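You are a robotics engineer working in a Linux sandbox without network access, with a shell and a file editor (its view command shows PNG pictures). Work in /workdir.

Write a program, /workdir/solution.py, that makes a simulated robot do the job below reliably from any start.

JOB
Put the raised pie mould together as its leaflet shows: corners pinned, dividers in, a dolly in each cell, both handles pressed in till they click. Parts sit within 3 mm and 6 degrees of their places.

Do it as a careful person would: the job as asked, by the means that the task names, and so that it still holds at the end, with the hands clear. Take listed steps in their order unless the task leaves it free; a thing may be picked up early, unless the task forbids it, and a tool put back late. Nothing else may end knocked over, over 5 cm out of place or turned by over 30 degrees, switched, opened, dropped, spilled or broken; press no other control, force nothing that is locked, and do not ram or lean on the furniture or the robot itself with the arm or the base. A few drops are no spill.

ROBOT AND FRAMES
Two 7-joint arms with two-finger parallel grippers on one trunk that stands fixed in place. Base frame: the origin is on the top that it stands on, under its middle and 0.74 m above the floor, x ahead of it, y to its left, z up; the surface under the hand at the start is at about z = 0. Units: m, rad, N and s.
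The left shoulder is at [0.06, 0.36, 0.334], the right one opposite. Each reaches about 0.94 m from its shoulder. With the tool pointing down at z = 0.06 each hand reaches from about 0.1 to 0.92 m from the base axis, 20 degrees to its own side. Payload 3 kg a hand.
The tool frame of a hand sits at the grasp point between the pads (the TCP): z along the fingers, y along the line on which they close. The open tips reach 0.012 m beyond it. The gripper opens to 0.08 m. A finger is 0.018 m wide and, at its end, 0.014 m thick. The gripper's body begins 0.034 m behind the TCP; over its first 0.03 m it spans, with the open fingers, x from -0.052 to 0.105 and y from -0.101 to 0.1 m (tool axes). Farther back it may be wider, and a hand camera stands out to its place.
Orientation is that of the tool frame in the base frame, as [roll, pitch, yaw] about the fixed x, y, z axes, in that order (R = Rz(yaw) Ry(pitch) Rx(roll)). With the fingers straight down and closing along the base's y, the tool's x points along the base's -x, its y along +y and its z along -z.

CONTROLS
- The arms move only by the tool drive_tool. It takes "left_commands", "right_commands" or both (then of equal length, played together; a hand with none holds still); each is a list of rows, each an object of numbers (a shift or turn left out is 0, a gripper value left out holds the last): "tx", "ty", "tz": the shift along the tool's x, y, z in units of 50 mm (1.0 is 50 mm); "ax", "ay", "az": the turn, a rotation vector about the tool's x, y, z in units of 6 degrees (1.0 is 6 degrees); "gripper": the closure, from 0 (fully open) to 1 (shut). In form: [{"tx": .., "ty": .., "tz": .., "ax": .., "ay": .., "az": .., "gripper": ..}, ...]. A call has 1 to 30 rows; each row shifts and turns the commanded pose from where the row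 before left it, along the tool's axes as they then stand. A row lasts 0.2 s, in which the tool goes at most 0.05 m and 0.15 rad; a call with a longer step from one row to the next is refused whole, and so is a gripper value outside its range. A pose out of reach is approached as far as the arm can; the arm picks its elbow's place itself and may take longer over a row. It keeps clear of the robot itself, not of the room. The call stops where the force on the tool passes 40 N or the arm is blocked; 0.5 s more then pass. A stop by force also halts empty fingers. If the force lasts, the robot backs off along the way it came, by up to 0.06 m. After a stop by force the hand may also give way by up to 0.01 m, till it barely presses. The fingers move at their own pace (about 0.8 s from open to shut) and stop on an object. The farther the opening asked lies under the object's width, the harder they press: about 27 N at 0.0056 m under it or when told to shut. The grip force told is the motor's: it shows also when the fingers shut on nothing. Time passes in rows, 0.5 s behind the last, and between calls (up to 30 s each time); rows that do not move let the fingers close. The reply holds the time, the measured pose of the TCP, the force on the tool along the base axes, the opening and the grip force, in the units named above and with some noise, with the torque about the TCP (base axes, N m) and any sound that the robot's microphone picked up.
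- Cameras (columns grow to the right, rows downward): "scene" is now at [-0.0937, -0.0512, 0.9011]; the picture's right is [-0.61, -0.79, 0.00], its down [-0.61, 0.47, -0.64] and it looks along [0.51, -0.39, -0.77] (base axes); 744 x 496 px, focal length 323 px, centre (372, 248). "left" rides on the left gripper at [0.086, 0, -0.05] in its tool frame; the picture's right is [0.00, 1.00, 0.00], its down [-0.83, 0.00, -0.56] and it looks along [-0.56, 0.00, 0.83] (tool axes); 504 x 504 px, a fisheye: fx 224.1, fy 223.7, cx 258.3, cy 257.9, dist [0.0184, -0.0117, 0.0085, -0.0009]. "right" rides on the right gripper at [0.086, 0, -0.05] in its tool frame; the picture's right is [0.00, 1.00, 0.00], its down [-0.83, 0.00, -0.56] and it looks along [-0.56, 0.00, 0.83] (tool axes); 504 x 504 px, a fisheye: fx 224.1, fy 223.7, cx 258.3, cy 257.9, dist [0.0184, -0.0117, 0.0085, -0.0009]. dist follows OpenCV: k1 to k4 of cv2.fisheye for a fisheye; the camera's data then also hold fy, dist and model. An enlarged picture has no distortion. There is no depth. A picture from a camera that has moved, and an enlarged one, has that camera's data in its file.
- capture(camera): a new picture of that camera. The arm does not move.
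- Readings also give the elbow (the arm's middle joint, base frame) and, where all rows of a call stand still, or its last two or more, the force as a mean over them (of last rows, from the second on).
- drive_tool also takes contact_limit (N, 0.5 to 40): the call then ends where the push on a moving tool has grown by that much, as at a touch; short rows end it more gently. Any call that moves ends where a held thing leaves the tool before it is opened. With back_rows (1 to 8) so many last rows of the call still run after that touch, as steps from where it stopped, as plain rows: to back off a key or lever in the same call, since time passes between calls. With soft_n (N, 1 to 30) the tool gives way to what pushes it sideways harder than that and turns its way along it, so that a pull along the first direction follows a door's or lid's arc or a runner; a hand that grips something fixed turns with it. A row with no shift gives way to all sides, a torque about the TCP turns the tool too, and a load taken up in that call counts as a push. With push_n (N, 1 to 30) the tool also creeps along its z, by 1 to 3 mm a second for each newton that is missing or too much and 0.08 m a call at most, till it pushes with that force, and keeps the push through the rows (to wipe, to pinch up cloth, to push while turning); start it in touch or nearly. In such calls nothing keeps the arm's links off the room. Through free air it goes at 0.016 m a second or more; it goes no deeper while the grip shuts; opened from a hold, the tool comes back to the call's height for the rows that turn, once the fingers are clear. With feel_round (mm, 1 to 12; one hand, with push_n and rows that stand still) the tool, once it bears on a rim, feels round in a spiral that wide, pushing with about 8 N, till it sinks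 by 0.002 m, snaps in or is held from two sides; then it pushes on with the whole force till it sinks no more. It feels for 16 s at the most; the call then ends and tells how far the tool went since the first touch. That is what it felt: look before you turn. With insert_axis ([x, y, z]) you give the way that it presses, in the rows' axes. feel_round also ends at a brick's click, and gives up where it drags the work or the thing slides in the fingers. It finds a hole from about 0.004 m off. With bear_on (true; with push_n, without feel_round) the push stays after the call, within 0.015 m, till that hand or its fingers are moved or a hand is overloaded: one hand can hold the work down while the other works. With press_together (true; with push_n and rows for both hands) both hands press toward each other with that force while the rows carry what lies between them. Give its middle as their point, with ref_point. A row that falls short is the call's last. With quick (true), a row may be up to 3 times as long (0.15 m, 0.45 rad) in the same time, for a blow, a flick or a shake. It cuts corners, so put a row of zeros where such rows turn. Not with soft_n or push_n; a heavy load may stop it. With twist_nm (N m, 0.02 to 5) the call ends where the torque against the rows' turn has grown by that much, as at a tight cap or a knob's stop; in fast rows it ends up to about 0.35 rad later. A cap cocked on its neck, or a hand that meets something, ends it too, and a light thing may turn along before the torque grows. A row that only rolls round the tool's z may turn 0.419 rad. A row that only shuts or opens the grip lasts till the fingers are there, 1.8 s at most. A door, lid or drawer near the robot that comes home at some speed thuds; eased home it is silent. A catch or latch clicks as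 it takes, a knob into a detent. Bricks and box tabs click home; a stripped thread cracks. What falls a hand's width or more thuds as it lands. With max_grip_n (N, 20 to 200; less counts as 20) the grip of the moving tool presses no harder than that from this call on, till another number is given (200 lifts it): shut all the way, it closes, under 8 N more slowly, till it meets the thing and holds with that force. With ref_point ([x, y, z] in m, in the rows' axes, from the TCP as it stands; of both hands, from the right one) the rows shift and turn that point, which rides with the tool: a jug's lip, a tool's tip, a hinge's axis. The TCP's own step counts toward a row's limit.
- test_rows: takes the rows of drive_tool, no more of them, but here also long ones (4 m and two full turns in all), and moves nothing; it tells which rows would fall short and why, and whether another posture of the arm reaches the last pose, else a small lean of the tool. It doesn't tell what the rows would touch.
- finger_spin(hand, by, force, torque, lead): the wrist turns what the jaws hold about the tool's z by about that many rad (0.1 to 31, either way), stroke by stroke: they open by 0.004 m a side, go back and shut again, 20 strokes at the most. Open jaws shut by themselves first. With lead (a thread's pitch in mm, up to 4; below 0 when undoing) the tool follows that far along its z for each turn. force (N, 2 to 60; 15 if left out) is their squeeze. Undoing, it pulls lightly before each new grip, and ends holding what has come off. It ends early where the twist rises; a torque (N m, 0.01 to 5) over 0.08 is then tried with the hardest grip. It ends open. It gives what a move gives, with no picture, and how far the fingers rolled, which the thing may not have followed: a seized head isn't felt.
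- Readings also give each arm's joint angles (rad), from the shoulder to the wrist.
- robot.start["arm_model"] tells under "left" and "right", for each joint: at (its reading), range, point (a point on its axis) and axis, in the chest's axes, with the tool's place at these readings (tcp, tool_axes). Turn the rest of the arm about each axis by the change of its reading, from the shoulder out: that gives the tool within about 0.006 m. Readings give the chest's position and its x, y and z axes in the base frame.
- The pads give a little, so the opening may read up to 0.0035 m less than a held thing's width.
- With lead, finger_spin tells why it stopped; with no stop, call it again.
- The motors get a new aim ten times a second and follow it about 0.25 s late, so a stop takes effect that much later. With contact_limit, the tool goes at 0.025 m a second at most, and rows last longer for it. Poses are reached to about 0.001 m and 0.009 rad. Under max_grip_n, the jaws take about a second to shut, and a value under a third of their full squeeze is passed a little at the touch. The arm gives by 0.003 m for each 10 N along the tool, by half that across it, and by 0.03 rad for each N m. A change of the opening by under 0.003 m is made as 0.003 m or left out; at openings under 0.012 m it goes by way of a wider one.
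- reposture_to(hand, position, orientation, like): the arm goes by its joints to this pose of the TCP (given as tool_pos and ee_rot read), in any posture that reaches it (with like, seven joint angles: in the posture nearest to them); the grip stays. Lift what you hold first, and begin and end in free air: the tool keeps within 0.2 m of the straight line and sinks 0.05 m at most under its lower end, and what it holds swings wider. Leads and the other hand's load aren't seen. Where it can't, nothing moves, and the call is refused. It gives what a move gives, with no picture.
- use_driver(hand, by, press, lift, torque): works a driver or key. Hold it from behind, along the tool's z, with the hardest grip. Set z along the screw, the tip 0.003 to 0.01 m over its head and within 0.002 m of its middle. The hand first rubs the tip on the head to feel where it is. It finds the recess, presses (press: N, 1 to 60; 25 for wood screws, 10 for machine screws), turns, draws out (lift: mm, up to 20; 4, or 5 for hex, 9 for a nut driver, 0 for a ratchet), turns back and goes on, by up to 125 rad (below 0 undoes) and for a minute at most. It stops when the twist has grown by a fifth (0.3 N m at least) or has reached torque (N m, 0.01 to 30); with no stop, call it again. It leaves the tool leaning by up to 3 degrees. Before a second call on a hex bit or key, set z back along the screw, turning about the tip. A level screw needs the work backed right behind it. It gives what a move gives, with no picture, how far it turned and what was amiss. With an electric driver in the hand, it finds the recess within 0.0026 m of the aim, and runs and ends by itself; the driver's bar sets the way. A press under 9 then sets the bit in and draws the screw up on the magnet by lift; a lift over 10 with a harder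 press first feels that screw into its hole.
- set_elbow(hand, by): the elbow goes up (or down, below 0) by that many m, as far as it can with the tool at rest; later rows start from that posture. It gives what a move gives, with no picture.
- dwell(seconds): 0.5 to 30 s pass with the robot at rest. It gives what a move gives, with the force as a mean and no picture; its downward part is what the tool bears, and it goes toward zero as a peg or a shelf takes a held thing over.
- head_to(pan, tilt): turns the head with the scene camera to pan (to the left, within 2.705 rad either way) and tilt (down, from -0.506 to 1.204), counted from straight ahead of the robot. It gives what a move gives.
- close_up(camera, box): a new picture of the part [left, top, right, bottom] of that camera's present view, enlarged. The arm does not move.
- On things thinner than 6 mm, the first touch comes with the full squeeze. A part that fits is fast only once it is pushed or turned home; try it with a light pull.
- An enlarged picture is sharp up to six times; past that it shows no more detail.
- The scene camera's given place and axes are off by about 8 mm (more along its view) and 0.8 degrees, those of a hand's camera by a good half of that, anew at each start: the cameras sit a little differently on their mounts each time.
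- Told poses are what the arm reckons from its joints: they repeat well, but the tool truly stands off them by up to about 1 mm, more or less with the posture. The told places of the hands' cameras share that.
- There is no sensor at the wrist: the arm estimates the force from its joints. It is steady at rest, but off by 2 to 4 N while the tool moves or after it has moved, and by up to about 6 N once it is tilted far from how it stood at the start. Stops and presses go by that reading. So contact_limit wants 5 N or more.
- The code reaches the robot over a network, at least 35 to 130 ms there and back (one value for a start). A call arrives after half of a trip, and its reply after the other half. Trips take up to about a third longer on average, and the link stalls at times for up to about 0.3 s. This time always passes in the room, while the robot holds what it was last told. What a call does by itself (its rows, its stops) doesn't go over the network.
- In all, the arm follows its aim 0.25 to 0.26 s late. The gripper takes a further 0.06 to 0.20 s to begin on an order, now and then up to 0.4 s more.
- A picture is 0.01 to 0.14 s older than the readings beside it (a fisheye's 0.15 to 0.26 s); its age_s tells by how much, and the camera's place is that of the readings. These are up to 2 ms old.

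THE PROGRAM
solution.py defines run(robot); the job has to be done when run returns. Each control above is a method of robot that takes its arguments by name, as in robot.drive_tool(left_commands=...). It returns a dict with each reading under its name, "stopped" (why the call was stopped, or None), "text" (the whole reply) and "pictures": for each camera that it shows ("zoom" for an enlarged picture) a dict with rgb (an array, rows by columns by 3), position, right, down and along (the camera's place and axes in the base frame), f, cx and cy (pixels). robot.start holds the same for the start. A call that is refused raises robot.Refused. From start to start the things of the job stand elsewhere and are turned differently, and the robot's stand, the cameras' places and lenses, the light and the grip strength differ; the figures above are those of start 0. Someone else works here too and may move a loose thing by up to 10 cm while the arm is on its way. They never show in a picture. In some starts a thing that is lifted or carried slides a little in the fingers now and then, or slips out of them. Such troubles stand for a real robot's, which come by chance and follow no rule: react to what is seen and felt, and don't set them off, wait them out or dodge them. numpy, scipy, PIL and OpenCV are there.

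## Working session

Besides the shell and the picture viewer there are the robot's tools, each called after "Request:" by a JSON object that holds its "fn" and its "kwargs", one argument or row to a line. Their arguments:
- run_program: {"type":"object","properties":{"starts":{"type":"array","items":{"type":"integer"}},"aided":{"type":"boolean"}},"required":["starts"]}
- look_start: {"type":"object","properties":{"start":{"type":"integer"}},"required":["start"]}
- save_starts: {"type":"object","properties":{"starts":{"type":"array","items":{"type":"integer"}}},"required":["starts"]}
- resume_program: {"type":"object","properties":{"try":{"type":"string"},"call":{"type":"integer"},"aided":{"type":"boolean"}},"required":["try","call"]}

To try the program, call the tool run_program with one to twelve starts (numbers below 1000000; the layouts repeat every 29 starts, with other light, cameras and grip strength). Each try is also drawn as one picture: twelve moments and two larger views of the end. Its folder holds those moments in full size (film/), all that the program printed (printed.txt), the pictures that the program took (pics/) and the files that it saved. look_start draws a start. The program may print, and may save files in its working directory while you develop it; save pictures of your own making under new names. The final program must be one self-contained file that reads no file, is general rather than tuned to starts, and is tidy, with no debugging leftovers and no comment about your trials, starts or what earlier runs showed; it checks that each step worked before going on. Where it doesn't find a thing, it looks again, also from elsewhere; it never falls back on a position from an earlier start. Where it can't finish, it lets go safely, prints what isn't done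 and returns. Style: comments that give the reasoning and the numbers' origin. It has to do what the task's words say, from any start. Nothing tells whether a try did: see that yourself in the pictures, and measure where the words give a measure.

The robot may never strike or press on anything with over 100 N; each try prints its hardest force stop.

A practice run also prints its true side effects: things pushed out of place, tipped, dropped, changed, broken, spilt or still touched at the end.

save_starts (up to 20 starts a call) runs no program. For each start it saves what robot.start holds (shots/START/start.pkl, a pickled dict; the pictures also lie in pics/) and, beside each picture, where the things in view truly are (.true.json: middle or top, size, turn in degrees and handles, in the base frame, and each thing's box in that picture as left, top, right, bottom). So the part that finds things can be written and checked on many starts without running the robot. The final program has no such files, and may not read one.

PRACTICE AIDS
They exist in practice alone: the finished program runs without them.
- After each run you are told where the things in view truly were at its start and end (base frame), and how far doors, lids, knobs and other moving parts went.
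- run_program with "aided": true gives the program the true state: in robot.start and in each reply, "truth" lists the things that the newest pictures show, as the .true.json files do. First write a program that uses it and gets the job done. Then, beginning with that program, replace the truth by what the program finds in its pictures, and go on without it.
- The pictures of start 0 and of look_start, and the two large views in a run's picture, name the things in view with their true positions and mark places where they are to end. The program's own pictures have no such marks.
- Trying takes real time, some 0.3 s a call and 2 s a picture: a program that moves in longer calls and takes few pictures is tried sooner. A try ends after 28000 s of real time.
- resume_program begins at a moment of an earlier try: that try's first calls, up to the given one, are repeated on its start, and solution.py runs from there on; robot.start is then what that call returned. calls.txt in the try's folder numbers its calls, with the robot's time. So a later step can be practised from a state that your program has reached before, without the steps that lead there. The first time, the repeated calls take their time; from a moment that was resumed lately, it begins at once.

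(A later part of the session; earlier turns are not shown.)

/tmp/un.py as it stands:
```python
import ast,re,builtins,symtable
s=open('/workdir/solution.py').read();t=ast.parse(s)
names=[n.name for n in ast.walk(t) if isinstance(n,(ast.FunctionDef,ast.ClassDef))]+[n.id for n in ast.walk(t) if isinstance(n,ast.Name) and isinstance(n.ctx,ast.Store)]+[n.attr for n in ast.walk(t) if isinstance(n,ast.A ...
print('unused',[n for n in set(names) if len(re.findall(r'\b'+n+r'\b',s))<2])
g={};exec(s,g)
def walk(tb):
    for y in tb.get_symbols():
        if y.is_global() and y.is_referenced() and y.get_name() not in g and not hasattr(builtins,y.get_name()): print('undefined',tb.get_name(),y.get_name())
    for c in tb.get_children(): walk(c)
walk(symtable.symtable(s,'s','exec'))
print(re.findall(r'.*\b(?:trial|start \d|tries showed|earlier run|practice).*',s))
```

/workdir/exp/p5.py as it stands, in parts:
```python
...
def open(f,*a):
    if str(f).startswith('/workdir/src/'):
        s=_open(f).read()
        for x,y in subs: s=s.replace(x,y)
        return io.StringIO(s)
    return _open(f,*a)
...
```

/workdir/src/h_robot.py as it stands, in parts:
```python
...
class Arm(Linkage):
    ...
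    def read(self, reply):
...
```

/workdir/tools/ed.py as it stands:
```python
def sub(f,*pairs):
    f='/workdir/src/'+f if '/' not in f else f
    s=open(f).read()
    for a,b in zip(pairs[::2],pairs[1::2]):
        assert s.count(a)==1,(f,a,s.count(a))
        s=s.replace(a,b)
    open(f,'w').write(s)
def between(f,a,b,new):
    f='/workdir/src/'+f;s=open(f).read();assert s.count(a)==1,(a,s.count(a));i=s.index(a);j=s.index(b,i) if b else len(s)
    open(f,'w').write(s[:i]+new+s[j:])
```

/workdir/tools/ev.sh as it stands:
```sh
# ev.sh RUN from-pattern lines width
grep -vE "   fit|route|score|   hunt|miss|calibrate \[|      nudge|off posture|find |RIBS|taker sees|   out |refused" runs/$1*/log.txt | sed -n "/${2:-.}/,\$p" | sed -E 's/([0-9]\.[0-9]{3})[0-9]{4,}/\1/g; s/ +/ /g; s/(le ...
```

Request:
{"fn": "resume_program", "kwargs": {
  "try": "062_start218",
  "call": 255
}}

```text
start 218: the program ran to its end; ended at 4146 s after 1104 calls; force stops 0; side effects: none; picture: runs/063_start218/film.png
truly, at the start (base frame, m): mould base middle [0.33, -0.205, 0.007], turned -90.0 degrees; long mould wall middle [0.362, 0.055, 0.044], turned -88.0 degrees; short mould wall middle [0.3, 0.109, 0.044], turned -88.0 degrees; copper divider middle [0.24, 0.106, 0.048], turned -88.0 degrees; long mould wall middle [0.422, 0.057, 0.044], turned -88.0 degrees; short mould wall middle [0.304, -0.003, 0.044], turned -88.0 degrees; copper divider middle [0.244, -0.006, 0.048], turned -88.0 degrees; corner pin middle [0.364, -0.46, 0.048], turned -89.0 degrees; corner pin middle [0.364, -0.503, 0.048], turned -89.0 degrees; corner pin middle [0.41, -0.458, 0.048], turned -89.0 degrees; corner pin middle [0.41, -0.502, 0.048], turned -89.0 degrees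; pie dolly middle [0.166, -0.47, 0.045], turned 171.0 degrees; pie dolly middle [0.2, -0.24, 0.045], turned -16.0 degrees; pie dolly middle [0.435, -0.256, 0.045], turned -82.0 degrees; mould handle middle [0.319, -0.442, 0.043], turned 1.0 degrees; mould handle middle [0.32, -0.524, 0.043], turned 1.0 degrees
truly, at the end (base frame, m): mould base middle [0.33, -0.205, 0.007], turned -90.0 degrees; long mould wall middle [0.298, -0.205, 0.04], turned 90.0 degrees; short mould wall middle [0.33, -0.115, 0.04], turned -180.0 degrees; copper divider middle [0.329, -0.176, 0.053], turned -180.0 degrees; long mould wall middle [0.362, -0.205, 0.04], turned -90.0 degrees; short mould wall middle [0.33, -0.295, 0.04], turned -180.0 degrees; copper divider middle [0.33, -0.234, 0.053], turned -180.0 degrees; corner pin middle [0.298, -0.115, 0.049], turned -46.0 degrees; corner pin middle [0.299, -0.295, 0.049], turned -135.0 degrees; corner pin middle [0.362, -0.115, 0.049], turned -41.0 degrees; corner pin middle [0.362, -0.295, 0.049], turned -135.0 degrees; pie dolly middle [0.136, -0.018, 0.045], turned -13.0 degrees; pie dolly middle [0.329, -0.145, 0.059], turned -90.0 degrees; pie dolly middle [0.33, -0.205, 0.059], turned 0.0 degrees; mould handle middle [0.319, -0.442, 0.043], turned 1.0 degrees; mould handle middle [0.32, -0.524, 0.043], turned 1.0 degrees
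Looking again, because the hand has no way to move a dolly.
Looking again, because the hand has no way to move a dolly.
Looking again, because the hand has no way to move a dolly.
Looking again, because the hand has no way to move a dolly.
Looking again, because the hand has no way to move a dolly.
Looking again, because the hand has no way to move a dolly.
Looking again, because the hand has no way to move a dolly.
Looking again, because the hand has no way to move a dolly.
Looking again, because the hand has no way to move a dolly.
Looking again, because the hand has no way to move a dolly.
Looking again, because the hand has no way to move a dolly.
Looking again, because the hand has no way to move a dolly.
Looking again, because the hand has no way to move a dolly.
Looking again, because the hand has no way to move a dolly.
Looking again, because the hand has no way to move a dolly.
Looking again, because the hand has no way to move a dolly.
Looking again, because the hand has no way to move a dolly.
Looking again, because the hand has no way to move a dolly.
Looking again, because the hand has no way to move a dolly.
Looking again, because the hand has no way to move a dolly.
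Looking again, because the hand has no way to move a dolly.
Looking again, because the hand has no way to move a dolly.
Looking again, because the hand has no way to move a dolly.
Looking again, because the hand has no way to move a dolly.
Looking again, because the hand has no way to move a dolly.
Looking again, because the hand has no way to move a dolly.
Looking again, because the hand has no way to move a dolly.
Looking again, because the hand has no way to move a dolly.
Not finished, because the work does not get on. Not in place: 1 x dolly.
```

```bash
cd /workdir && grep -vE "route|miss|fit (leaf|rack|tray|block|base)" runs/063_start218/log.txt | sed -n '/MOVE/,$p' | sed -E 's/([0-9]\.[0-9]{3})[0-9]{4,}/\1/g; s/ +/ /g; s/(lean [-0-9.]*) .* t /\1 t /' | cut -c1-110 | head -60
```

```text
[7] MOVE dolly base [0.059 0. ] cost 18.5 lean -0.16 t 417.9
[8] fit dolly [ 0.2 -0.1 -0.1 -0.5 -1.9 -3.7] sup 0.50 0.51 n 487
[9] fit dolly [-0. -0.1 -0.1 0. -1.3 2.8] sup 0.48 0.48 n 1002
[9] gap 0.0287 [-0.4 0.7 1.3]
[10] fit dolly held [ -0.4 0.5 -0.3 -6. -16.7 -2.4] sup 0.59 0.59 n 432
[10] fit dolly held [-0.4 0.5 -0.3 -6.3 -7.5 -2.5] sup 0.44 0.44 n 434
[10] fit dolly held [ -0.5 0.5 -0.2 -6.7 -19.2 -3.3] sup 0.60 0.61 n 433
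[12] fit dolly held [ -0.3 0.2 -0.1 -6.8 -14.1 -1.4] sup 0.60 0.61 n 367
[12] fit dolly held [ 0.2 0.3 -0. -8.8 4.2 -0.7] sup 0.42 0.43 n 368
[12] fit dolly held [ -0.4 0.2 -0.1 -8.1 -16.4 -2.1] sup 0.61 0.61 n 368
[12] seat [ 0.355 0.415 -0.529] [ 0.6 -1.8 -0.2]
[13] fit dolly [-0.7 0. -0.7 0.1 0.7 -3.6] sup 0.59 0.59 n 314
[13] MOVE dolly base [0. 0.] cost 16.9 lean 0.18 t 461.1
[14] fit dolly [-0.1 -0.8 0.2 -0.6 -1. 33.1] sup 0.54 0.54 n 514
[15] fit dolly [-0. -0. 0.2 0.1 0.4 -1.5] sup 0.58 0.58 n 1002
[15] gap 0.029 [ 2. -1.6 1.1]
[16] fit dolly held [-0.2 0.5 -0.1 -5. -1.6 -1.9] sup 0.66 0.66 n 398
[16] fit dolly held [-0.1 0.5 -0.1 -5.1 -1.7 -1.9] sup 0.66 0.66 n 396
[16] fit dolly held [-0.1 0.6 -0.2 -5.8 -1.3 -2.9] sup 0.66 0.66 n 397
[18] fit dolly held [-0. 0.2 -0.3 -7. -1.8 -0.6] sup 0.67 0.68 n 361
[18] fit dolly held [ 0. 0.3 -0.3 -7. -1.2 -0.6] sup 0.67 0.68 n 360
[18] fit dolly held [ 0.1 0.3 -0.4 -7.9 -0.9 -0.7] sup 0.67 0.68 n 360
[18] seat [ 0.257 -0.053 -0.278] [ 0.9 -0.5 -0.2]
[19] fit dolly [-1.2 -0. 0.1 0.3 3.9 25.2] sup 0.43 0.44 n 361
[19] tow 0 None None
[19] TROUBLE the hand has no way to move a dolly
[22] fit dolly [-0.3 -1.1 -0.2 0.1 -0.1 -2.8] sup 0.70 0.71 n 134
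[22] tow 0 None None
[22] TROUBLE the hand has no way to move a dolly
[25] fit dolly [ 0.2 0.4 -0.2 -0.1 -0.1 -0.4] sup 0.68 0.70 n 132
[25] tow 0 None None
[25] PICK 5.457 0.027 [-0. 0. 0.081] [-0.894 -0.076 -0.441]
[26] fit dolly [ 0.6 -0.5 0.3 3.9 -4.4 -2.1] sup 0.66 0.66 n 483
[26] fit dolly [ 0. 0. 0. 0.1 0.1 -0.3] sup 0.66 0.66 n 483
[27] fit dolly [-0.4 0.2 -0.9 -4.5 -1.6 -5.4] sup 0.46 0.46 n 935
[27] fit dolly [-0. -0. -0. -0.2 0.1 -0.3] sup 0.46 0.46 n 934
[27] gap 0.0264 [ 1.9 -1.7 1.2]
[27] out [array([0. , 0. , 0.005]), array([0.006, 0.006, 0.009])]
[28] fit dolly held [-0.2 0.3 0.2 -0.9 0.2 -2.5] sup 0.45 0.46 n 327
[28] fit dolly held [-0.2 1.2 0.3 21.1 0.9 0.4] sup 0.65 0.66 n 324
[28] fit dolly held [-0. 0. 0. 0.2 -0. 0.1] sup 0.64 0.65 n 324
[28] fit dolly held [-1.5 0.1 0.3 -3.1 28.9 32.8] sup 0.39 0.39 n 333
[28] fit dolly held [ -0.5 0.8 0. 21.4 12.6 -53.1] sup 0.37 0.38 n 332
[28] fit dolly held [ -0. 1.1 0.4 17.9 1.1 -48. ] sup 0.36 0.36 n 327
[28] fit dolly held [ 0. 0.7 -0. 18.9 -1. -11.3] sup 0.36 0.37 n 327
[28] fit dolly held [ 0.3 -0. 1.9 -2.7 -5.9 -2.3] sup 0.35 0.36 n 327
[28] fit dolly held [-0.5 0.8 5.4 23.6 6.8 2.7] sup 0.65 0.66 n 324
[28] fit dolly held [ -1. -0.8 7.2 -19.1 22.2 50. ] sup 0.36 0.37 n 332
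[28] fit dolly held [-0.1 1. 0.2 27.8 1.8 25.1] sup 0.37 0.37 n 334
[28] fit dolly held [ 1.2 1.5 6.6 35.8 -36.9 60.7] sup 0.32 0.33 n 344
[28] fit dolly held [ 0.5 -0.9 1.1 -25. -13.3 -11.1] sup 0.41 0.42 n 354
[28] fit dolly held [ 0.8 -1.1 3.1 -16.9 -12.3 -3.2] sup 0.33 0.34 n 327
[28] fit dolly held [-0.4 0.6 5.5 14.2 6.2 0.3] sup 0.38 0.39 n 326
[28] fit dolly held [ -0.3 0.2 3.8 1.6 12.2 -12.2] sup 0.24 0.25 n 336
[28] fit dolly held [ 1.1 0.6 4.8 24.7 -27.6 -58.1] sup 0.28 0.28 n 352
[28] fit dolly held [ -0.8 -1.3 3.2 -20.6 24.8 -17.4] sup 0.24 0.24 n 333
[28] fit dolly held [ 0.2 -0.5 1.9 -11.5 -6.8 15.1] sup 0.26 0.27 n 334
[28] fit dolly held [ 0.5 0.9 -0.3 7.2 4.3 39.5] sup 0.23 0.23 n 404
[28] fit dolly held [ 0. -0.5 -2.2 -8.1 -14.1 17.1] sup 0.25 0.26 n 409
[28] fit dolly held [ -2. 0.5 -1.2 -1.4 53.3 -22.9] sup 0.19 0.20 n 473
```

```bash
cd /workdir && ls && wc -l src/*.py && grep -n "SLANTS" -r src | head && cat tools/build.py
```

```text
bak
cases.json
exp
pics
runs
shots
solution.py
src
start0
tools
view
   107 src/a_head.py
   110 src/b_shape.py
   262 src/c_parts.py
   154 src/d_view.py
   362 src/e_scene.py
   211 src/e_stray.py
   209 src/f_arm.py
   339 src/g_plan.py
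   307 src/g_rescue.py
   150 src/h_robot.py
   767 src/i_job.py
  2978 total
src/c_parts.py:225:SLANTS = [Hold(78, 28, None, 0, k * slant, cost) for k in (1, -1)
src/c_parts.py:227:DOLLY = Kind("dolly", draw_dolly(), [Hold(63, 27, None), Hold(71, 27, None), *SLANTS], turns=4,
"""build.py dev|final [extra.py]: concatenates src/*.py into solution.py"""
import sys,glob,re
mode=sys.argv[1]
s=''.join(open(f).read().strip('\n')+'\n\n\n' for f in sorted(glob.glob('/workdir/src/*.py'))).rstrip('\n')+'\n'
if mode=='final':
    s='\n'.join(l for l in s.split('\n') if not re.match(r'\s*(note|keep)\(',l) and not l.endswith('#dev'))
else:
    s+='\n\n'+open('/workdir/tools/devhooks.py').read()
    for f in sys.argv[2:]: s+='\n\n'+open(f).read()
compile(s,'solution.py','exec')
open('/workdir/solution.py','w').write(s)
```

```bash
cd /workdir && sed -n 150,262p src/c_parts.py
```

```text
def draw_palm():
    s = Shape()
    s.slab([(10, -34), (16.2, -35.2), (21, -38), (21, -46)], 208)
    for half, zs in ((25, (-65, -46)), (32, (-118, -65))):
        s.block((-half, half), (-104, 104), zs)
    s.block((-52, -24), (-17, 17), (-83, -45))     # plug
    s.block((-32, 32), (-92, 92), (-158, -118))    # cable and wrist buttons
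    return s


def draw_camera():
    s = Shape()
    s.block((74, 113), (-14, 14), (-86, -49))
    s.block((28, 80), (-7, 7), (-105, -70))        # bracket
    return s


BASE, RACK, BLOCK, TRAY = draw_base(), draw_rack(), draw_block(), draw_tray()
LEAFLET, LEAFLET_SLOPE = draw_leaflet(), PI / 3
FINGER, PALM, CAMERA = draw_finger(), draw_palm(), draw_camera()
TABLE, SHEET, EASEL, MAST = Shape(), Shape(), Shape(), Shape()
TABLE.block((-2000, 2000), (-2000, 2000), (-100, 0))
SHEET.block((-212, 212), (0, 305), (-60, 2))
EASEL.block((-212, 212), (75, 190), (0, 130))
MAST.block((-110, 80), (-28, 28), (0, 102))  # of the scene camera: foot, pole, bend and head
MAST.block((-120, 0), (-18, 18), (0, 400))
MAST.block((-330, 30), (-50, 50), (400, 780))
MAST.block((-330, 50), (-160, 160), (780, 1100))


# A way to take a part.  floor: height on the part down to which the fingertips go; the deeper,
# the farther a part can slide before it is lost.  width: between the pads.  heading: of the
# tool's x in degrees, None for any.  shift: along that heading.  slant: of the line on which
# the fingers close; with it, the tips go 4 mm beyond the floor.
Hold = collections.namedtuple("Hold", "floor width heading shift slant cost", defaults=(0,) * 4)


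class Kind:
    """A sort of part.

    turns:  in how many turns about the upright it fits its place; None for any
    gates:  heights above its place at which it has to meet a slot, a hole or a groove
    wobble: by how many mrad it may turn in a slot, about its own x, y and z
    places: (x, y, z, yaw in degrees) on the base, from the leaflet's plan
    sunk:   how deep it stands in its place, so that no finger can hold it below that
    """

    def __init__(self, name, shape, holds, turns, gates, wobble, places, sunk=0):
        self.name, self.shape, self.holds, self.turns = name, shape, holds, turns
        self.gates, self.sunk = np.array(gates) * MM, sunk * MM
        self.play = (1.3, 1.3, 0.7, *wobble)
        self.places = [in_mm(*place) for place in places]

    def symmetries(self):
        return [flat(yaw=yaw) for yaw in np.linspace(0, 2 * PI, self.turns or 16, endpoint=False)]


def in_mm(x, y, z, yaw=0):
    return flat(x * MM, y * MM, z * MM, np.radians(yaw))


SHORT = Kind("short wall", draw_short_wall(),
             [Hold(42, 4), Hold(48, 4), Hold(42, 47.3, 90, cost=3)], turns=2, gates=[8],
             wobble=(30, 3, 15), places=[(90, 0, 6, 90), (-90, 0, 6, 90)])
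LONG = Kind("long wall", draw_long_wall(),
            [Hold(42, 4), Hold(48, 4), Hold(42, 4, 0, 45), Hold(42, 4, 0, -45),
             Hold(58, 4, cost=7)], turns=1, gates=[32, 8],
            wobble=(30, 2, 8), places=[(0, 32, 6, 0), (0, -32, 6, 180)])
PIN = Kind("pin", draw_pin(), [Hold(60, 14, None)], turns=None, gates=[67], wobble=(25, 25, 0),
           places=[(x, y, 7) for x in (90, -90) for y in (32, -32)], sunk=67)
DIVIDER = Kind("divider", draw_divider(),
               [Hold(51, 3), Hold(60, 3), Hold(40, 59, 90, cost=5)], turns=2, gates=[60],
               wobble=(30, 3, 12), places=[(29, 0, 14, 90), (-29, 0, 14, 90)])
# The knob's two cones face each other at 0.72 rad: held so, the hand fits into a corner.
# Pads that slant by 0.72 rad lie flat on the knob's chamfers; other slants are a last resort.
SLANTS = [Hold(78, 28, None, 0, k * slant, cost) for k in (1, -1)
          for slant, cost in ((0.72, 0), (0.72, 7), (0.6, 10), (0.5, 12), (0.85, 12))]
DOLLY = Kind("dolly", draw_dolly(), [Hold(63, 27, None), Hold(71, 27, None), *SLANTS], turns=4,
             gates=[78], wobble=(3, 3, 30), places=[(0, 0, 14), (59, 0, 14), (-59, 0, 14)])
# Beside the short wall there is room only for fingers that hold a handle by its ends.
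HANDLE = Kind("handle", draw_handle(),
              [Hold(12, 48, 90), Hold(17, 48, 90), Hold(22, 48, 90), Hold(24, 48, 90, 4),
               Hold(24, 48, 90, -4), Hold(12, 16), Hold(20, 16)], turns=2, gates=[8],
              wobble=(5, 3, 25), places=[(120, 0, 6, 90), (-120, 0, 6, 90)])
ORDER = (SHORT, LONG, PIN, DIVIDER, DOLLY, HANDLE)

# Where a part can be pinched once it has fallen, or when it is passed from hand to hand:
# (range of x, either side; range of z; its axis along which the fingers close, None where it is
# round; its width there).
PINCHES = {
    SHORT: [((0, 0), (48, 62), X, 48), ((0, 14), (34, 34), Z, 68),
            ((36, 38), (22, 22), Z, 28), ((0, 14), (50, 58), Y, 4), ((0, 8), (12, 18), Y, 4)],
    LONG: [((0, 54), (34, 34), Z, 68), ((72, 78), (38, 38), Z, 60), ((94, 96), (52, 53), Z, 31),
           ((0, 66), (48, 56), Y, 4), ((60, 66), (18, 24), Y, 4)],
    PIN: [((0, 0), (72, 77), None, 14), ((0, 0), (12, 54), None, 5), ((7, 7), (75, 75), Z, 16)],
    DIVIDER: [((0, 0), (8, 50), X, 59), ((27, 30), (28, 28), Z, 56), ((0, 4), (60, 68), Y, 3),
              ((0, 18), (11, 45), Y, 3)],
    DOLLY: [((0, 0), (75, 79), None, 27), ((0, 0), (9, 42), Y, 44), ((0, 0), (9, 42), X, 44)],
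    HANDLE: [((0, 0), (14, 32), X, 48), ((0, 8), (19, 19), Z, 38), ((0, 20), (14, 32), Y, 16)],
}

# Least and most of a part's (brightness, red over blue), as logarithms of ratios to the grey
# table's.  The walls' steel is bluish (-0.1), wood (0.4), copper and brass are warm.
BLUISH, BLACK, WARM = ((-9, -9), (0.5, -0.02)), ((-9, -9), (-0.3, 0)), ((-9, 0.2), (9, 9))
COLOURS = {SHORT: BLUISH, LONG: BLUISH, HANDLE: BLACK, PIN: WARM, DIVIDER: WARM, DOLLY: WARM}

# The slots and holes of the two wooden holders in which the kit stands.
IN_RACK = ([(LONG, in_mm(0, y, 10)) for y in (30, 90)]
           + [(SHORT, in_mm(x, -30, 10)) for x in (-56, 56)]
           + [(DIVIDER, in_mm(x, -90, 9)) for x in (-56, 56)])
IN_BLOCK = ([(PIN, in_mm(x, y, 6)) for x in (-22.4, 22.4) for y in (-2, 43)]
            + [(HANDLE, in_mm(x, -47, 24)) for x in (-41, 41)])
```

```bash
cd /workdir && diff -r bak/src_062 src
```

```text
diff -r bak/src_062/c_parts.py src/c_parts.py
224,227c224,228
< DOLLY = Kind("dolly", draw_dolly(),
<              [Hold(63, 27, None), Hold(71, 27, None),
<               Hold(78, 28, None, 0, 0.72), Hold(78, 28, None, 0, -0.72)], turns=4, gates=[78],
<              wobble=(3, 3, 30), places=[(0, 0, 14), (59, 0, 14), (-59, 0, 14)])
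---
> # Pads that slant by 0.72 rad lie flat on the knob's chamfers; other slants are a last resort.
> SLANTS = [Hold(78, 28, None, 0, k * slant, cost) for k in (1, -1)
>           for slant, cost in ((0.72, 0), (0.72, 7), (0.6, 10), (0.5, 12), (0.85, 12))]
> DOLLY = Kind("dolly", draw_dolly(), [Hold(63, 27, None), Hold(71, 27, None), *SLANTS], turns=4,
>              gates=[78], wobble=(3, 3, 30), places=[(0, 0, 14), (59, 0, 14), (-59, 0, 14)])
diff -r bak/src_062/g_plan.py src/g_plan.py
62c62,64
<         for yaw in np.arange(0, 360, 22.5 if hold.heading is None else 180) + (hold.heading or 0):
---
>         # Between the arm's foot and a near wall the hand fits within a few degrees only.
>         step = 4 if hold.slant and hold.cost and abs(lean) < 0.33 else 22.5
>         for yaw in np.arange(0, 360, step if hold.heading is None else 180) + (hold.heading or 0):
diff -r bak/src_062/h_robot.py src/h_robot.py
88,89c88,90
<         A move that swings too wide or too low for one call is halved.  So is one that the
<         robot refuses, as it does where the way leads through a singular posture.
---
>         A move that swings too wide or too low for one call is halved.  So is a long one, in
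>         which another posture than the one asked for could take the arm anywhere, and one that
>         the robot refuses, as it does where the way leads through a singular posture.
96c97
<         if swing < 0.17 and sag < 0.035:  # the task allows 0.2 and 0.05 m
---
>         if swing < 0.17 and sag < 0.035 and norm(q - self.q) < 2.5:  # allowed: 0.2 and 0.05 m
105a107,108
>         if "left the tool" in self.stop:
>             raise Trouble("a part has slipped out of the fingers")
diff -r bak/src_062/i_job.py src/i_job.py
358a359
>             self.feel_grip()
```

```bash
cd /workdir && sed -i 's/((0.72, 0), (0.72, 7), (0.6, 10), (0.5, 12), (0.85, 12))\]/((0.72, 0), (0.72, 7), (0.6, 10), (0.5, 12))]/' src/c_parts.py && sed -n 221,229p src/c_parts.py && sed -n 1,130p src/g_plan.py
```

```text
               [Hold(51, 3), Hold(60, 3), Hold(40, 59, 90, cost=5)], turns=2, gates=[60],
               wobble=(30, 3, 12), places=[(29, 0, 14, 90), (-29, 0, 14, 90)])
# The knob's two cones face each other at 0.72 rad: held so, the hand fits into a corner.
# Pads that slant by 0.72 rad lie flat on the knob's chamfers; other slants are a last resort.
SLANTS = [Hold(78, 28, None, 0, k * slant, cost) for k in (1, -1)
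          for slant, cost in ((0.72, 0), (0.72, 7), (0.6, 10), (0.5, 12))]
DOLLY = Kind("dolly", draw_dolly(), [Hold(63, 27, None), Hold(71, 27, None), *SLANTS], turns=4,
             gates=[78], wobble=(3, 3, 30), places=[(0, 0, 14), (59, 0, 14), (-59, 0, 14)])
# Beside the short wall there is room only for fingers that hold a handle by its ends.
# -------------------------------------------------------------------------- planning

ARM_ROOM = 0.014   # the balls stand for the arm to within about 6 mm
HAND_ROOM = 0.002  # straight above a measured part the hand keeps its line to 1 mm
LIFT = 0.13        # takes a part well over the tallest thing, a dolly in its cell (103 mm)

# Leans of the hand, best first.  A slight one shows the camera a part's lower end, a strong
# one reaches nearer to the arm's foot or keeps the hand off a wall.
LEANS = (0.2, 0.1, 0.0, 0.3, -0.1, 0.45, -0.2, 0.6, -0.35, 0.8, -0.5, 1.0, -0.7, 1.15, 1.3)


def strain(room, q):
    """How unwelcome postures are: near a joint's end or near anything; inf if too near."""
    free, joints = room.for_arm(room.arm.chain(q)), joint_room(q)
    cost = (np.maximum(0.06 - free, 0) / 0.03) ** 2 + (np.maximum(0.3 - joints, 0) / 0.2) ** 2
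    for posture in room.arm.shunned:
        cost += 5 * (abs(q - posture).max(1) < 0.4)
    return np.where((free > ARM_ROOM) & (joints > JOINT_ROOM), cost, np.inf)


def backed(T, by):
    """A tool pose drawn back: straight up, or as steeply as slanting pads allow."""
    closing = T[:3, 1]
    return pose(by * unit(Z - closing * closing[2] * (abs(closing[2]) > 0.15))) @ T


def drawn(T, by):
    """A tool pose drawn back along the fingers."""
    return T @ flat(z=-by)


def descents(room, T, least, back=backed):
    """Postures, at least `least` back from T, from which the tool goes straight to it."""
    found = [np.zeros((0, 8))]
    free = room.for_hand(np.array([back(T, z) for z in np.linspace(0, LIFT, 16)])).min()
    q = room.arm.postures(T) if free > HAND_ROOM else []
    cost = np.zeros(len(q))
    for z in np.linspace(0, LIFT, 5):
        if not len(q):
            break
        before, q = q, room.arm.follow(q, back(T, z))
        # Near a singular posture the elbow swings far, or flips, in a short move of the tool.
        swing = abs(q - before).max(1) / 0.4
        flip = 0.45 / np.hypot(np.sin(q[:, 1]), np.cos(q[:, 2]))
        cost = np.maximum(cost, strain(room, q) + swing ** 4 + flip ** 4)
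        q, cost = q[cost < 9], cost[cost < 9]
        if z >= least:
            found.append(np.c_[q, cost + 10 * (LIFT - z) + (0.002 / free) ** 2])
    found = np.vstack(found)
    return found[:, :7], found[:, 7]


@functools.cache
def grips(kind):
    """(cost, tool on the part, width between the pads) of every grip, the handiest first."""
    part, body = Boxes.of([(kind.shape, np.eye(4))]), Boxes.of(hand_shapes(0)[2:])
    found = []
    for (rank, lean), hold in itertools.product(enumerate(LEANS), kind.holds):
        corner = 10.3 * np.cos(lean) + 8.9 * abs(np.sin(lean))  # of a fingertip, below the TCP
        hand = (pose((hold.shift * MM, 0, 0), (hold.slant, 0, 0))
                @ in_mm(0, 0, corner - (4 if hold.slant else 0)) @ hand_down(0, lean))
        # Between the arm's foot and a near wall the hand fits within a few degrees only.
        step = 4 if hold.slant and hold.cost and abs(lean) < 0.33 else 22.5
        for yaw in np.arange(0, 360, step if hold.heading is None else 180) + (hold.heading or 0):
            grip = in_mm(0, 0, hold.floor, yaw) @ hand
            if part.to_boxes(body, grip[None])[0] > 0.004:
                cost = 0.15 * (rank + hold.floor - kind.holds[0].floor)
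                cost += hold.cost + 0.1 * abs(hold.shift) + 3 * abs(hold.slant)
                found.append((cost, grip, hold.width * MM))
    return sorted(found, key=lambda row: row[0])


TAKE_PLAY, PUT_PLAY = 0.010, 0.007  # opening beyond the part's width


def fingertip(T):
    """Middle of the lower edge of the shut fingertips."""
    return min(apply(T, np.array([(-9, 0, 11.5), (9, 0, 11.5)]) * MM), key=lambda P: P[2])


def early(kind, grip):
    """How far above its place a part is let go because the fingers are in its way."""
    return max(kind.sunk + 0.0015 - fingertip(grip)[2], 0)


class Way:
    """One end of a transfer: descents of the hand round a part, worked out once each."""

    def __init__(self, scene, arm, part, play, least):
        self.room = functools.cache(lambda width: Room(scene, arm, width + play, without=part))
        self.least, self.known = least, {}

    def __call__(self, T, width):
        key = width, *T.round(4).ravel()
            self.known[key] = descents(self.room(width), T, self.least)


def way_to_take(scene, arm, part):
    return Way(scene, arm, part, TAKE_PLAY, 0.05)


def way_to_put(scene, arm, part):
    return Way(scene, arm, part, PUT_PLAY, part.kind.gates[0] + 0.02)


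# grip: the tool on the part.  place: the part on its new holder (None: the table).  over_part and
# over_place: postures straight above the two.  pinch: the grip is only fit to pass the part on.
Plan = collections.namedtuple(
    "Plan", "cost part grip width over_part holder place over_place pinch",
    defaults=(None, None, None, False))


def plan_transfer(scene, arm, part, holder, places):
    """The best grip and postures to take a part to one of some places, or None."""
    kind, best = part.kind, None
    taking, putting = way_to_take(scene, arm, part), way_to_put(scene, arm, part)
    held = part.holder is arm
    places = [place @ turn for place in places for turn in kind.symmetries()]
    for extra, grip, width in [(0, inv(part.local), part.width)] if held else grips(kind):
        if best and best.cost < extra + 0.6:
            continue
        take, take_cost = (arm.q[None], np.zeros(1)) if held else taking(part.pose @ grip, width)
        above = early(kind, grip)
        for place in places if len(take) else ():
            put, put_cost = putting(raised(pose_of(holder) @ place @ grip, above), width)
            if len(put):
                travel = abs(take - arm.q).max(1)[:, None] + 2 * abs(take[:, None] - put).max(2)
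                cost = take_cost[:, None] + 1.5 * put_cost + 0.15 * travel + extra
```

```bash
cd /workdir && python - <<'E'
exec(open('tools/ed.py').read())
sub('c_parts.py',"""# The knob's two cones face each other at 0.72 rad: held so, the hand fits into a corner.
# Pads that slant by 0.72 rad lie flat on the knob's chamfers; other slants are a last resort.
""","""# Pads that slant by 0.72 rad lie flat on the knob's two cones: held so, the hand fits into a
# corner.  The holds with a cost, finer headings and lesser slants, are a last resort.
""")
E
sed -n 222,228p src/c_parts.py; python tools/build.py dev && cat exp/mc.py | head -60
```

```text
               wobble=(30, 3, 12), places=[(29, 0, 14, 90), (-29, 0, 14, 90)])
# Pads that slant by 0.72 rad lie flat on the knob's two cones: held so, the hand fits into a
# corner.  The holds with a cost, finer headings and lesser slants, are a last resort.
SLANTS = [Hold(78, 28, None, 0, k * slant, cost) for k in (1, -1)
          for slant, cost in ((0.72, 0), (0.72, 7), (0.6, 10), (0.5, 12))]
DOLLY = Kind("dolly", draw_dolly(), [Hold(63, 27, None), Hold(71, 27, None), *SLANTS], turns=4,
             gates=[78], wobble=(3, 3, 30), places=[(0, 0, 14), (59, 0, 14), (-59, 0, 14)])
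__name__='x';exec(open('/workdir/exp/p4.py').read())
_state={"time":0}
def layout(seed):
    G=np.random.default_rng(seed);sc=true_scene(seed%29);D=[t for t in sc.things if t.kind is DOLLY];sc.left+=.02
    for d in D: d.lost=True
    for t,least in (sc.block,.29),(sc.base,.19),(sc.rack,.25):
        for _ in range(200):
            T=t.pose@flat(*G.normal(0,.025,2),0,G.normal(0,.12))
            if floor_room(sc,t,[T])[0]>.02 and apart(T,FOOT)>least: t.put(T,None);break
    for d in D:
        while 1:
            T=flat(G.uniform(.05,.6),G.uniform(sc.side,-.1),0,G.uniform(-PI,PI))
            if floor_room(sc,d,[T])[0]>.016 and apart(T,FOOT)>.14: d.put(T,None);d.lost=False;break
    return sc
class Mock(Job):
    def __init__(s,sc):
        s.scene=sc;s.arm,s.left=Linkage('right'),Linkage('left');s.arm.other,s.left.other=s.left,s.arm;s.failures=0;s.troubles=Trouble,;s.o=''
        s.at(s.left,REST);s.at(s.arm,np.array([0,-.3,0,2.4,0,1.4,0]))
    def at(s,a,q): a.q=q;a.pose=a.tool=a.chain(q)[8]
    def prepare(s): pass
    def get_clear(s): s.o+=' !'
    def see_hold(s,p): pass
    def survey(s):
        s.at(s.arm,np.array([0,-.3,0,2.2,0,1.4,0]))
        for t in s.scene.things:
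            if t.lost or t.astray and not t.holder: s.scene.settle(t,t.pose)
    def hold(s,a,plan):
        p=plan.part;s.at(a,plan.over_part);p.put(a.pose@inv(plan.grip),a);p.width=plan.width;p.astray=plan.pinch
    def take(s,plan): s.hold(s.arm,plan);s.o+=' pick%.0f'%plan.cost*plan.pinch
    def put(s,plan):
        p=plan.part;s.at(s.arm,plan.over_place);p.put(pose_of(plan.holder)@plan.place,plan.holder);p.home=plan.holder is s.scene.base
        s.o+=' %s%.0f'%(p.name[:2] if p.home else 'R',plan.cost) if plan.cost>9 or not p.home else ''
    def tow(s,plan): s.scene.base.put(plan.place,None);s.o+=' tow'
    def nudge(s,part):
        part.nudges+=1
        if part.nudges>4: raise Trouble('nudges')
        thing,over,a,b=plan_nudge(s.scene,s.arm,part);way=(b-a)[:3,3];s.o+=' nudge-'+thing.name
        thing.put(list(itertools.islice(pushed(Room(s.scene,s.arm,0,without=thing),thing,a,.002*unit(way)),round(norm(way)/.002)+1))[-1][1],None);s.survey()
    def pass_over(s,part):
        g=part.holder;q,plan=plan_pass(s.scene,g,part);s.o+=' pass'
        if not plan: raise Trouble('no pass')
        s.hold(g.other,plan);s.at(g,REST)
    def lay_down(s,part): raise Trouble('lay down')
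_p=print
def print(*a,**k):
    if not str(a[0]).startswith('Looking'): _p(*a,**k)
if len(sys.argv)>2:
  for seed in range(*map(int,sys.argv[1:])):
    sc=layout(seed);j=Mock(sc);t=time.time()
    try: j.assemble()
    except Trouble as e: p=j.undone()[0];j.o+=' FAIL %s %s side %.2f base %s %.0f'%(e,p.pose[:2,3],sc.side,sc.base.pose[:2,3],np.degrees(yaw_of(sc.base.pose)))
    print(seed,j.o,'%.0fs'%(time.time()-t),flush=True)
```

```bash
cd /workdir && (OMP_NUM_THREADS=1 timeout 500 python -u exp/mc.py 0 4 > /tmp/mc_a.txt 2>&1 &) ; sleep 20; cp solution.py /tmp/dev.py; python tools/build.py final && awk 'length>100' solution.py | head; python /tmp/un.py; wc solution.py; sed -n 1,225p solution.py
```

```text
unused ['__call__']
undefined top x
undefined top y
undefined top k
undefined top slant
undefined top cost
undefined top frame
undefined top n
undefined top radius
undefined top a
undefined top b
[]
  2947  18477 142090 solution.py
"""Put the raised pie mould together in the order of its leaflet.

The hand camera finds and measures every thing by fitting its drawn edges to the
pictures.  A small planner picks a grasp and an arm posture for each part, because the
kit lies close to the arm's own foot and to a wall.  Lengths are in metres, except in
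the drawings of the parts, which are in millimetres.
"""
import collections
import contextlib
import copy
import functools
import itertools
import re

import cv2
import numpy as np
from scipy.linalg import eigvalsh
from scipy.ndimage import gaussian_filter, map_coordinates, maximum_filter1d
from scipy.spatial import ConvexHull
from scipy.spatial.distance import cdist
from scipy.spatial.transform import Rotation

MM = 0.001
PI = np.pi
X, Y, Z = np.eye(3)
RNG = np.random.default_rng(0)


class Trouble(Exception):
    """A step did not work; the text says what was seen or felt."""


# ----------------------------------------------------------------------------- poses

def pose(shift=(0, 0, 0), turn=(0, 0, 0)):
    """4 x 4 pose from a shift and a rotation vector."""
    T = np.eye(4)
    T[:3, :3] = cv2.Rodrigues(np.array(turn, float))[0]
    T[:3, 3] = shift
    return T


def flat(x=0.0, y=0.0, z=0.0, yaw=0.0):
    return pose((x, y, z), (0, 0, yaw))


def moved(x):
    return pose(x[:3], x[3:6])


def inv(T):
    out = np.eye(4)
    out[:3, :3] = T[:3, :3].T
    out[:3, 3] = -T[:3, :3].T @ T[:3, 3]
    return out


def apply(T, points):
    return points @ T[:3, :3].T + T[:3, 3]


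def raised(T, by):
    return flat(z=by) @ T


def turn_of(T):
    return Rotation.from_matrix(T[:3, :3]).as_rotvec()


def yaw_of(T):
    return np.arctan2(T[1, 0], T[0, 0])


def tilt_of(T):
    return np.arccos(np.clip(T[2, 2], -1, 1))


def upright(T, height=0.0):
    """The pose without its tilt; the point at that height on its axis stays put."""
    return flat(*(T @ flat(z=height))[:3, 3], yaw_of(T)) @ flat(z=-height)


def on_table(T):
    return flat(*T[:2, 3], 0, yaw_of(T))


def norm(v):
    return np.sqrt((np.asarray(v) ** 2).sum(-1))


def unit(v):
    return v / np.maximum(norm(v), 1e-12)[..., None]


def apart(A, B):
    return norm(A[:3, 3] - B[:3, 3])


def wrap(angle, period=2 * PI):
    return (angle + period / 2) % period - period / 2


def hand_down(yaw, lean=0.0):
    """Tool pointing down with its camera side heading to yaw; lean > 0 lifts the camera."""
    return flat(yaw=yaw) @ pose(turn=(PI, 0, 0)) @ pose(turn=(0, lean, 0))


# ---------------------------------------------------------------------------- shapes

class Shape:
    """A drawing of a thing: edges for the camera, convex solids for hiding and hitting."""

    STEP = 0.6  # mm between edge points; pictures thin them out to a few pixels

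    def __init__(self):
        self.points = np.zeros((0, 3))
        self.along = np.zeros((0, 3))
        self.radius = np.zeros(0)  # not 0: the point lies on the axis of a rounded edge
        self.solids = []
        self.boxes = []

    def add(self, points, along, radius=0.0):
        self.points = np.vstack([self.points, points * MM])
        self.along = np.vstack([self.along, unit(along) + 0 * points])
        self.radius = np.r_[self.radius, np.full(len(points), radius * MM)]

    def line(self, a, b, radius=0.0):
        a, b = np.array(a, float), np.array(b, float)
        n = int(norm(b - a) / self.STEP + 0.43)
        t = (np.arange(1, n - 1) + 0.5) / n
        for r in ((radius, -radius) if radius else (0,)):
            self.add(a + t[:, None] * (b - a), b - a, r)

    def loop(self, corners):
        for a, b in zip(corners, corners[1:] + corners[:1]):
            self.line(a, b)

    def frame(self, x, y, z, half_x, half_y):
        self.loop([(x + i * half_x, y + j * half_y, z)
                   for i, j in ((1, 1), (-1, 1), (-1, -1), (1, -1))])

    def ring(self, x, y, z, r):
        a = np.linspace(0, 2 * PI, int(2 * PI * r / self.STEP), endpoint=False)
        c, s = np.cos(a), np.sin(a)
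        self.add(np.c_[x + r * c, y + r * s, z + 0 * a], np.c_[-s, c, 0 * a])

    def solid(self, corners):
        corners = np.array(corners, float) * MM
        self.solids.append(np.unique(ConvexHull(corners).equations.round(7), axis=0))
        self.boxes.append((corners.min(0), corners.max(0)))

    def block(self, xs, ys, zs):
        self.solid(list(itertools.product(xs, ys, zs)))

    def plate(self, half_outline, thickness):
        """Edges of a plate in the x-z plane, from the right half of its outline."""
        outline = half_outline + [(-x, z) for x, z in half_outline[::-1]]
        for y in (-thickness / 2, thickness / 2):
            self.loop([(x, y, z) for x, z in outline])
        for x, z in outline:
            self.line((x, -thickness / 2, z), (x, thickness / 2, z))

    def slab(self, half_outline, thickness):
        self.solid([(i * x, j * thickness / 2, z)
                    for x, z in half_outline for i in (-1, 1) for j in (-1, 1)])

    def turned(self, x, profile):
        """A convex body of revolution about an upright axis, from its (radius, z) rims."""
        a = np.linspace(0, 2 * PI, 20, endpoint=False)
        for r, z in profile:
            self.ring(x, 0, z, r)
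        for (r0, z0), (r1, z1) in zip(profile, profile[1:]):
            if r0 == r1:
                self.line((x, 0, z0), (x, 0, z1), r0)
        self.solid(np.vstack([np.c_[x + r * np.cos(a), r * np.sin(a), z + 0 * a]
                              for r, z in profile]))

    def rounded(self, half_x, half_y, z0, z1, r):
        """A box whose edges are rounded with radius r: only its outline shows."""
        core = np.array(list(itertools.product((r - half_x, half_x - r),
                                               (r - half_y, half_y - r), (z0 + r, z1 - r))))
        for a, b in itertools.combinations(core, 2):
            if np.count_nonzero(a != b) == 1:
                self.line(a, b, r)
        ball = unit(np.array([d for d in itertools.product((0, 1, 2), repeat=3) if any(d)]))
        self.solid(np.vstack([c + r * ball * np.sign(c - core.mean(0)) for c in core]))

    def bounds(self):
        return np.min(self.boxes, (0, 1)), np.max(self.boxes, (0, 1))

    def corners(self):
        return np.array(list(itertools.product(*zip(*self.bounds()))))

    def middle(self):
        return np.mean(self.bounds(), 0)

    def edges_from(self, eye):
        """The edge points; those of a rounded edge lie where the eye's rays graze it."""
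        return self.points + self.radius[:, None] * unit(np.cross(self.along, self.points - eye))

    def hides(self, eye, points, grow):
        """Which lines from the eye to the points (own frame) pass through the solids."""
        hidden = np.zeros(len(points), bool)
        low, high = self.bounds() if self.solids else np.zeros((2, 3))
        beside = norm(np.cross(unit(points - eye), (low + high) / 2 - eye))
        if np.all(beside > norm(high - low) / 2):
            return hidden
        for planes in self.solids:
            start = planes[:, :3] @ eye + planes[:, 3] - grow
            rate = (points - eye) @ planes[:, :3].T
            t = -start / np.where(abs(rate) < 1e-12, 1e-12, rate)
            enter = np.where(rate <= -1e-12, t, 0).max(1, initial=0)
            leave = np.where(rate > -1e-12, t, 1).min(1, initial=1)
            hidden |= enter < leave
        return hidden


# -------------------------------------------------------------------------- drawings
# Sizes in mm, measured on the kit.  Each origin is the middle of the thing's underside.

def draw_board(half_x, half_y, height):
    s = Shape()
    s.block((-half_x, half_x), (-half_y, half_y), (0, height))
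    for k in (-1, 1):  # the corners are rounded, so the lines stop short of them
        s.line((5 - half_x, k * half_y, height), (half_x - 5, k * half_y, height))
```

```bash
cd /workdir && sed -n '/^# -* the job/,$p' solution.py | head -5; grep -n "^# ---" solution.py; cat /tmp/mc_a.txt
```

```text
33:# ----------------------------------------------------------------------------- poses
108:# ---------------------------------------------------------------------------- shapes
218:# -------------------------------------------------------------------------- drawings
480:# -------------------------------------------------------------------------- pictures
636:# ----------------------------------------------------------------------------- scene
994:# ----------------------------------------------------------------------- fallen parts
1206:# ------------------------------------------------------------------- arm's geometry
1316:# ------------------------------------------------------------------------ free room
1415:# -------------------------------------------------------------------------- planning
1754:# ------------------------------------------------------- planning for a fallen part
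2062:# ----------------------------------------------------------------------- arm's drive
2205:# ------------------------------------------------------------------------------- job
```

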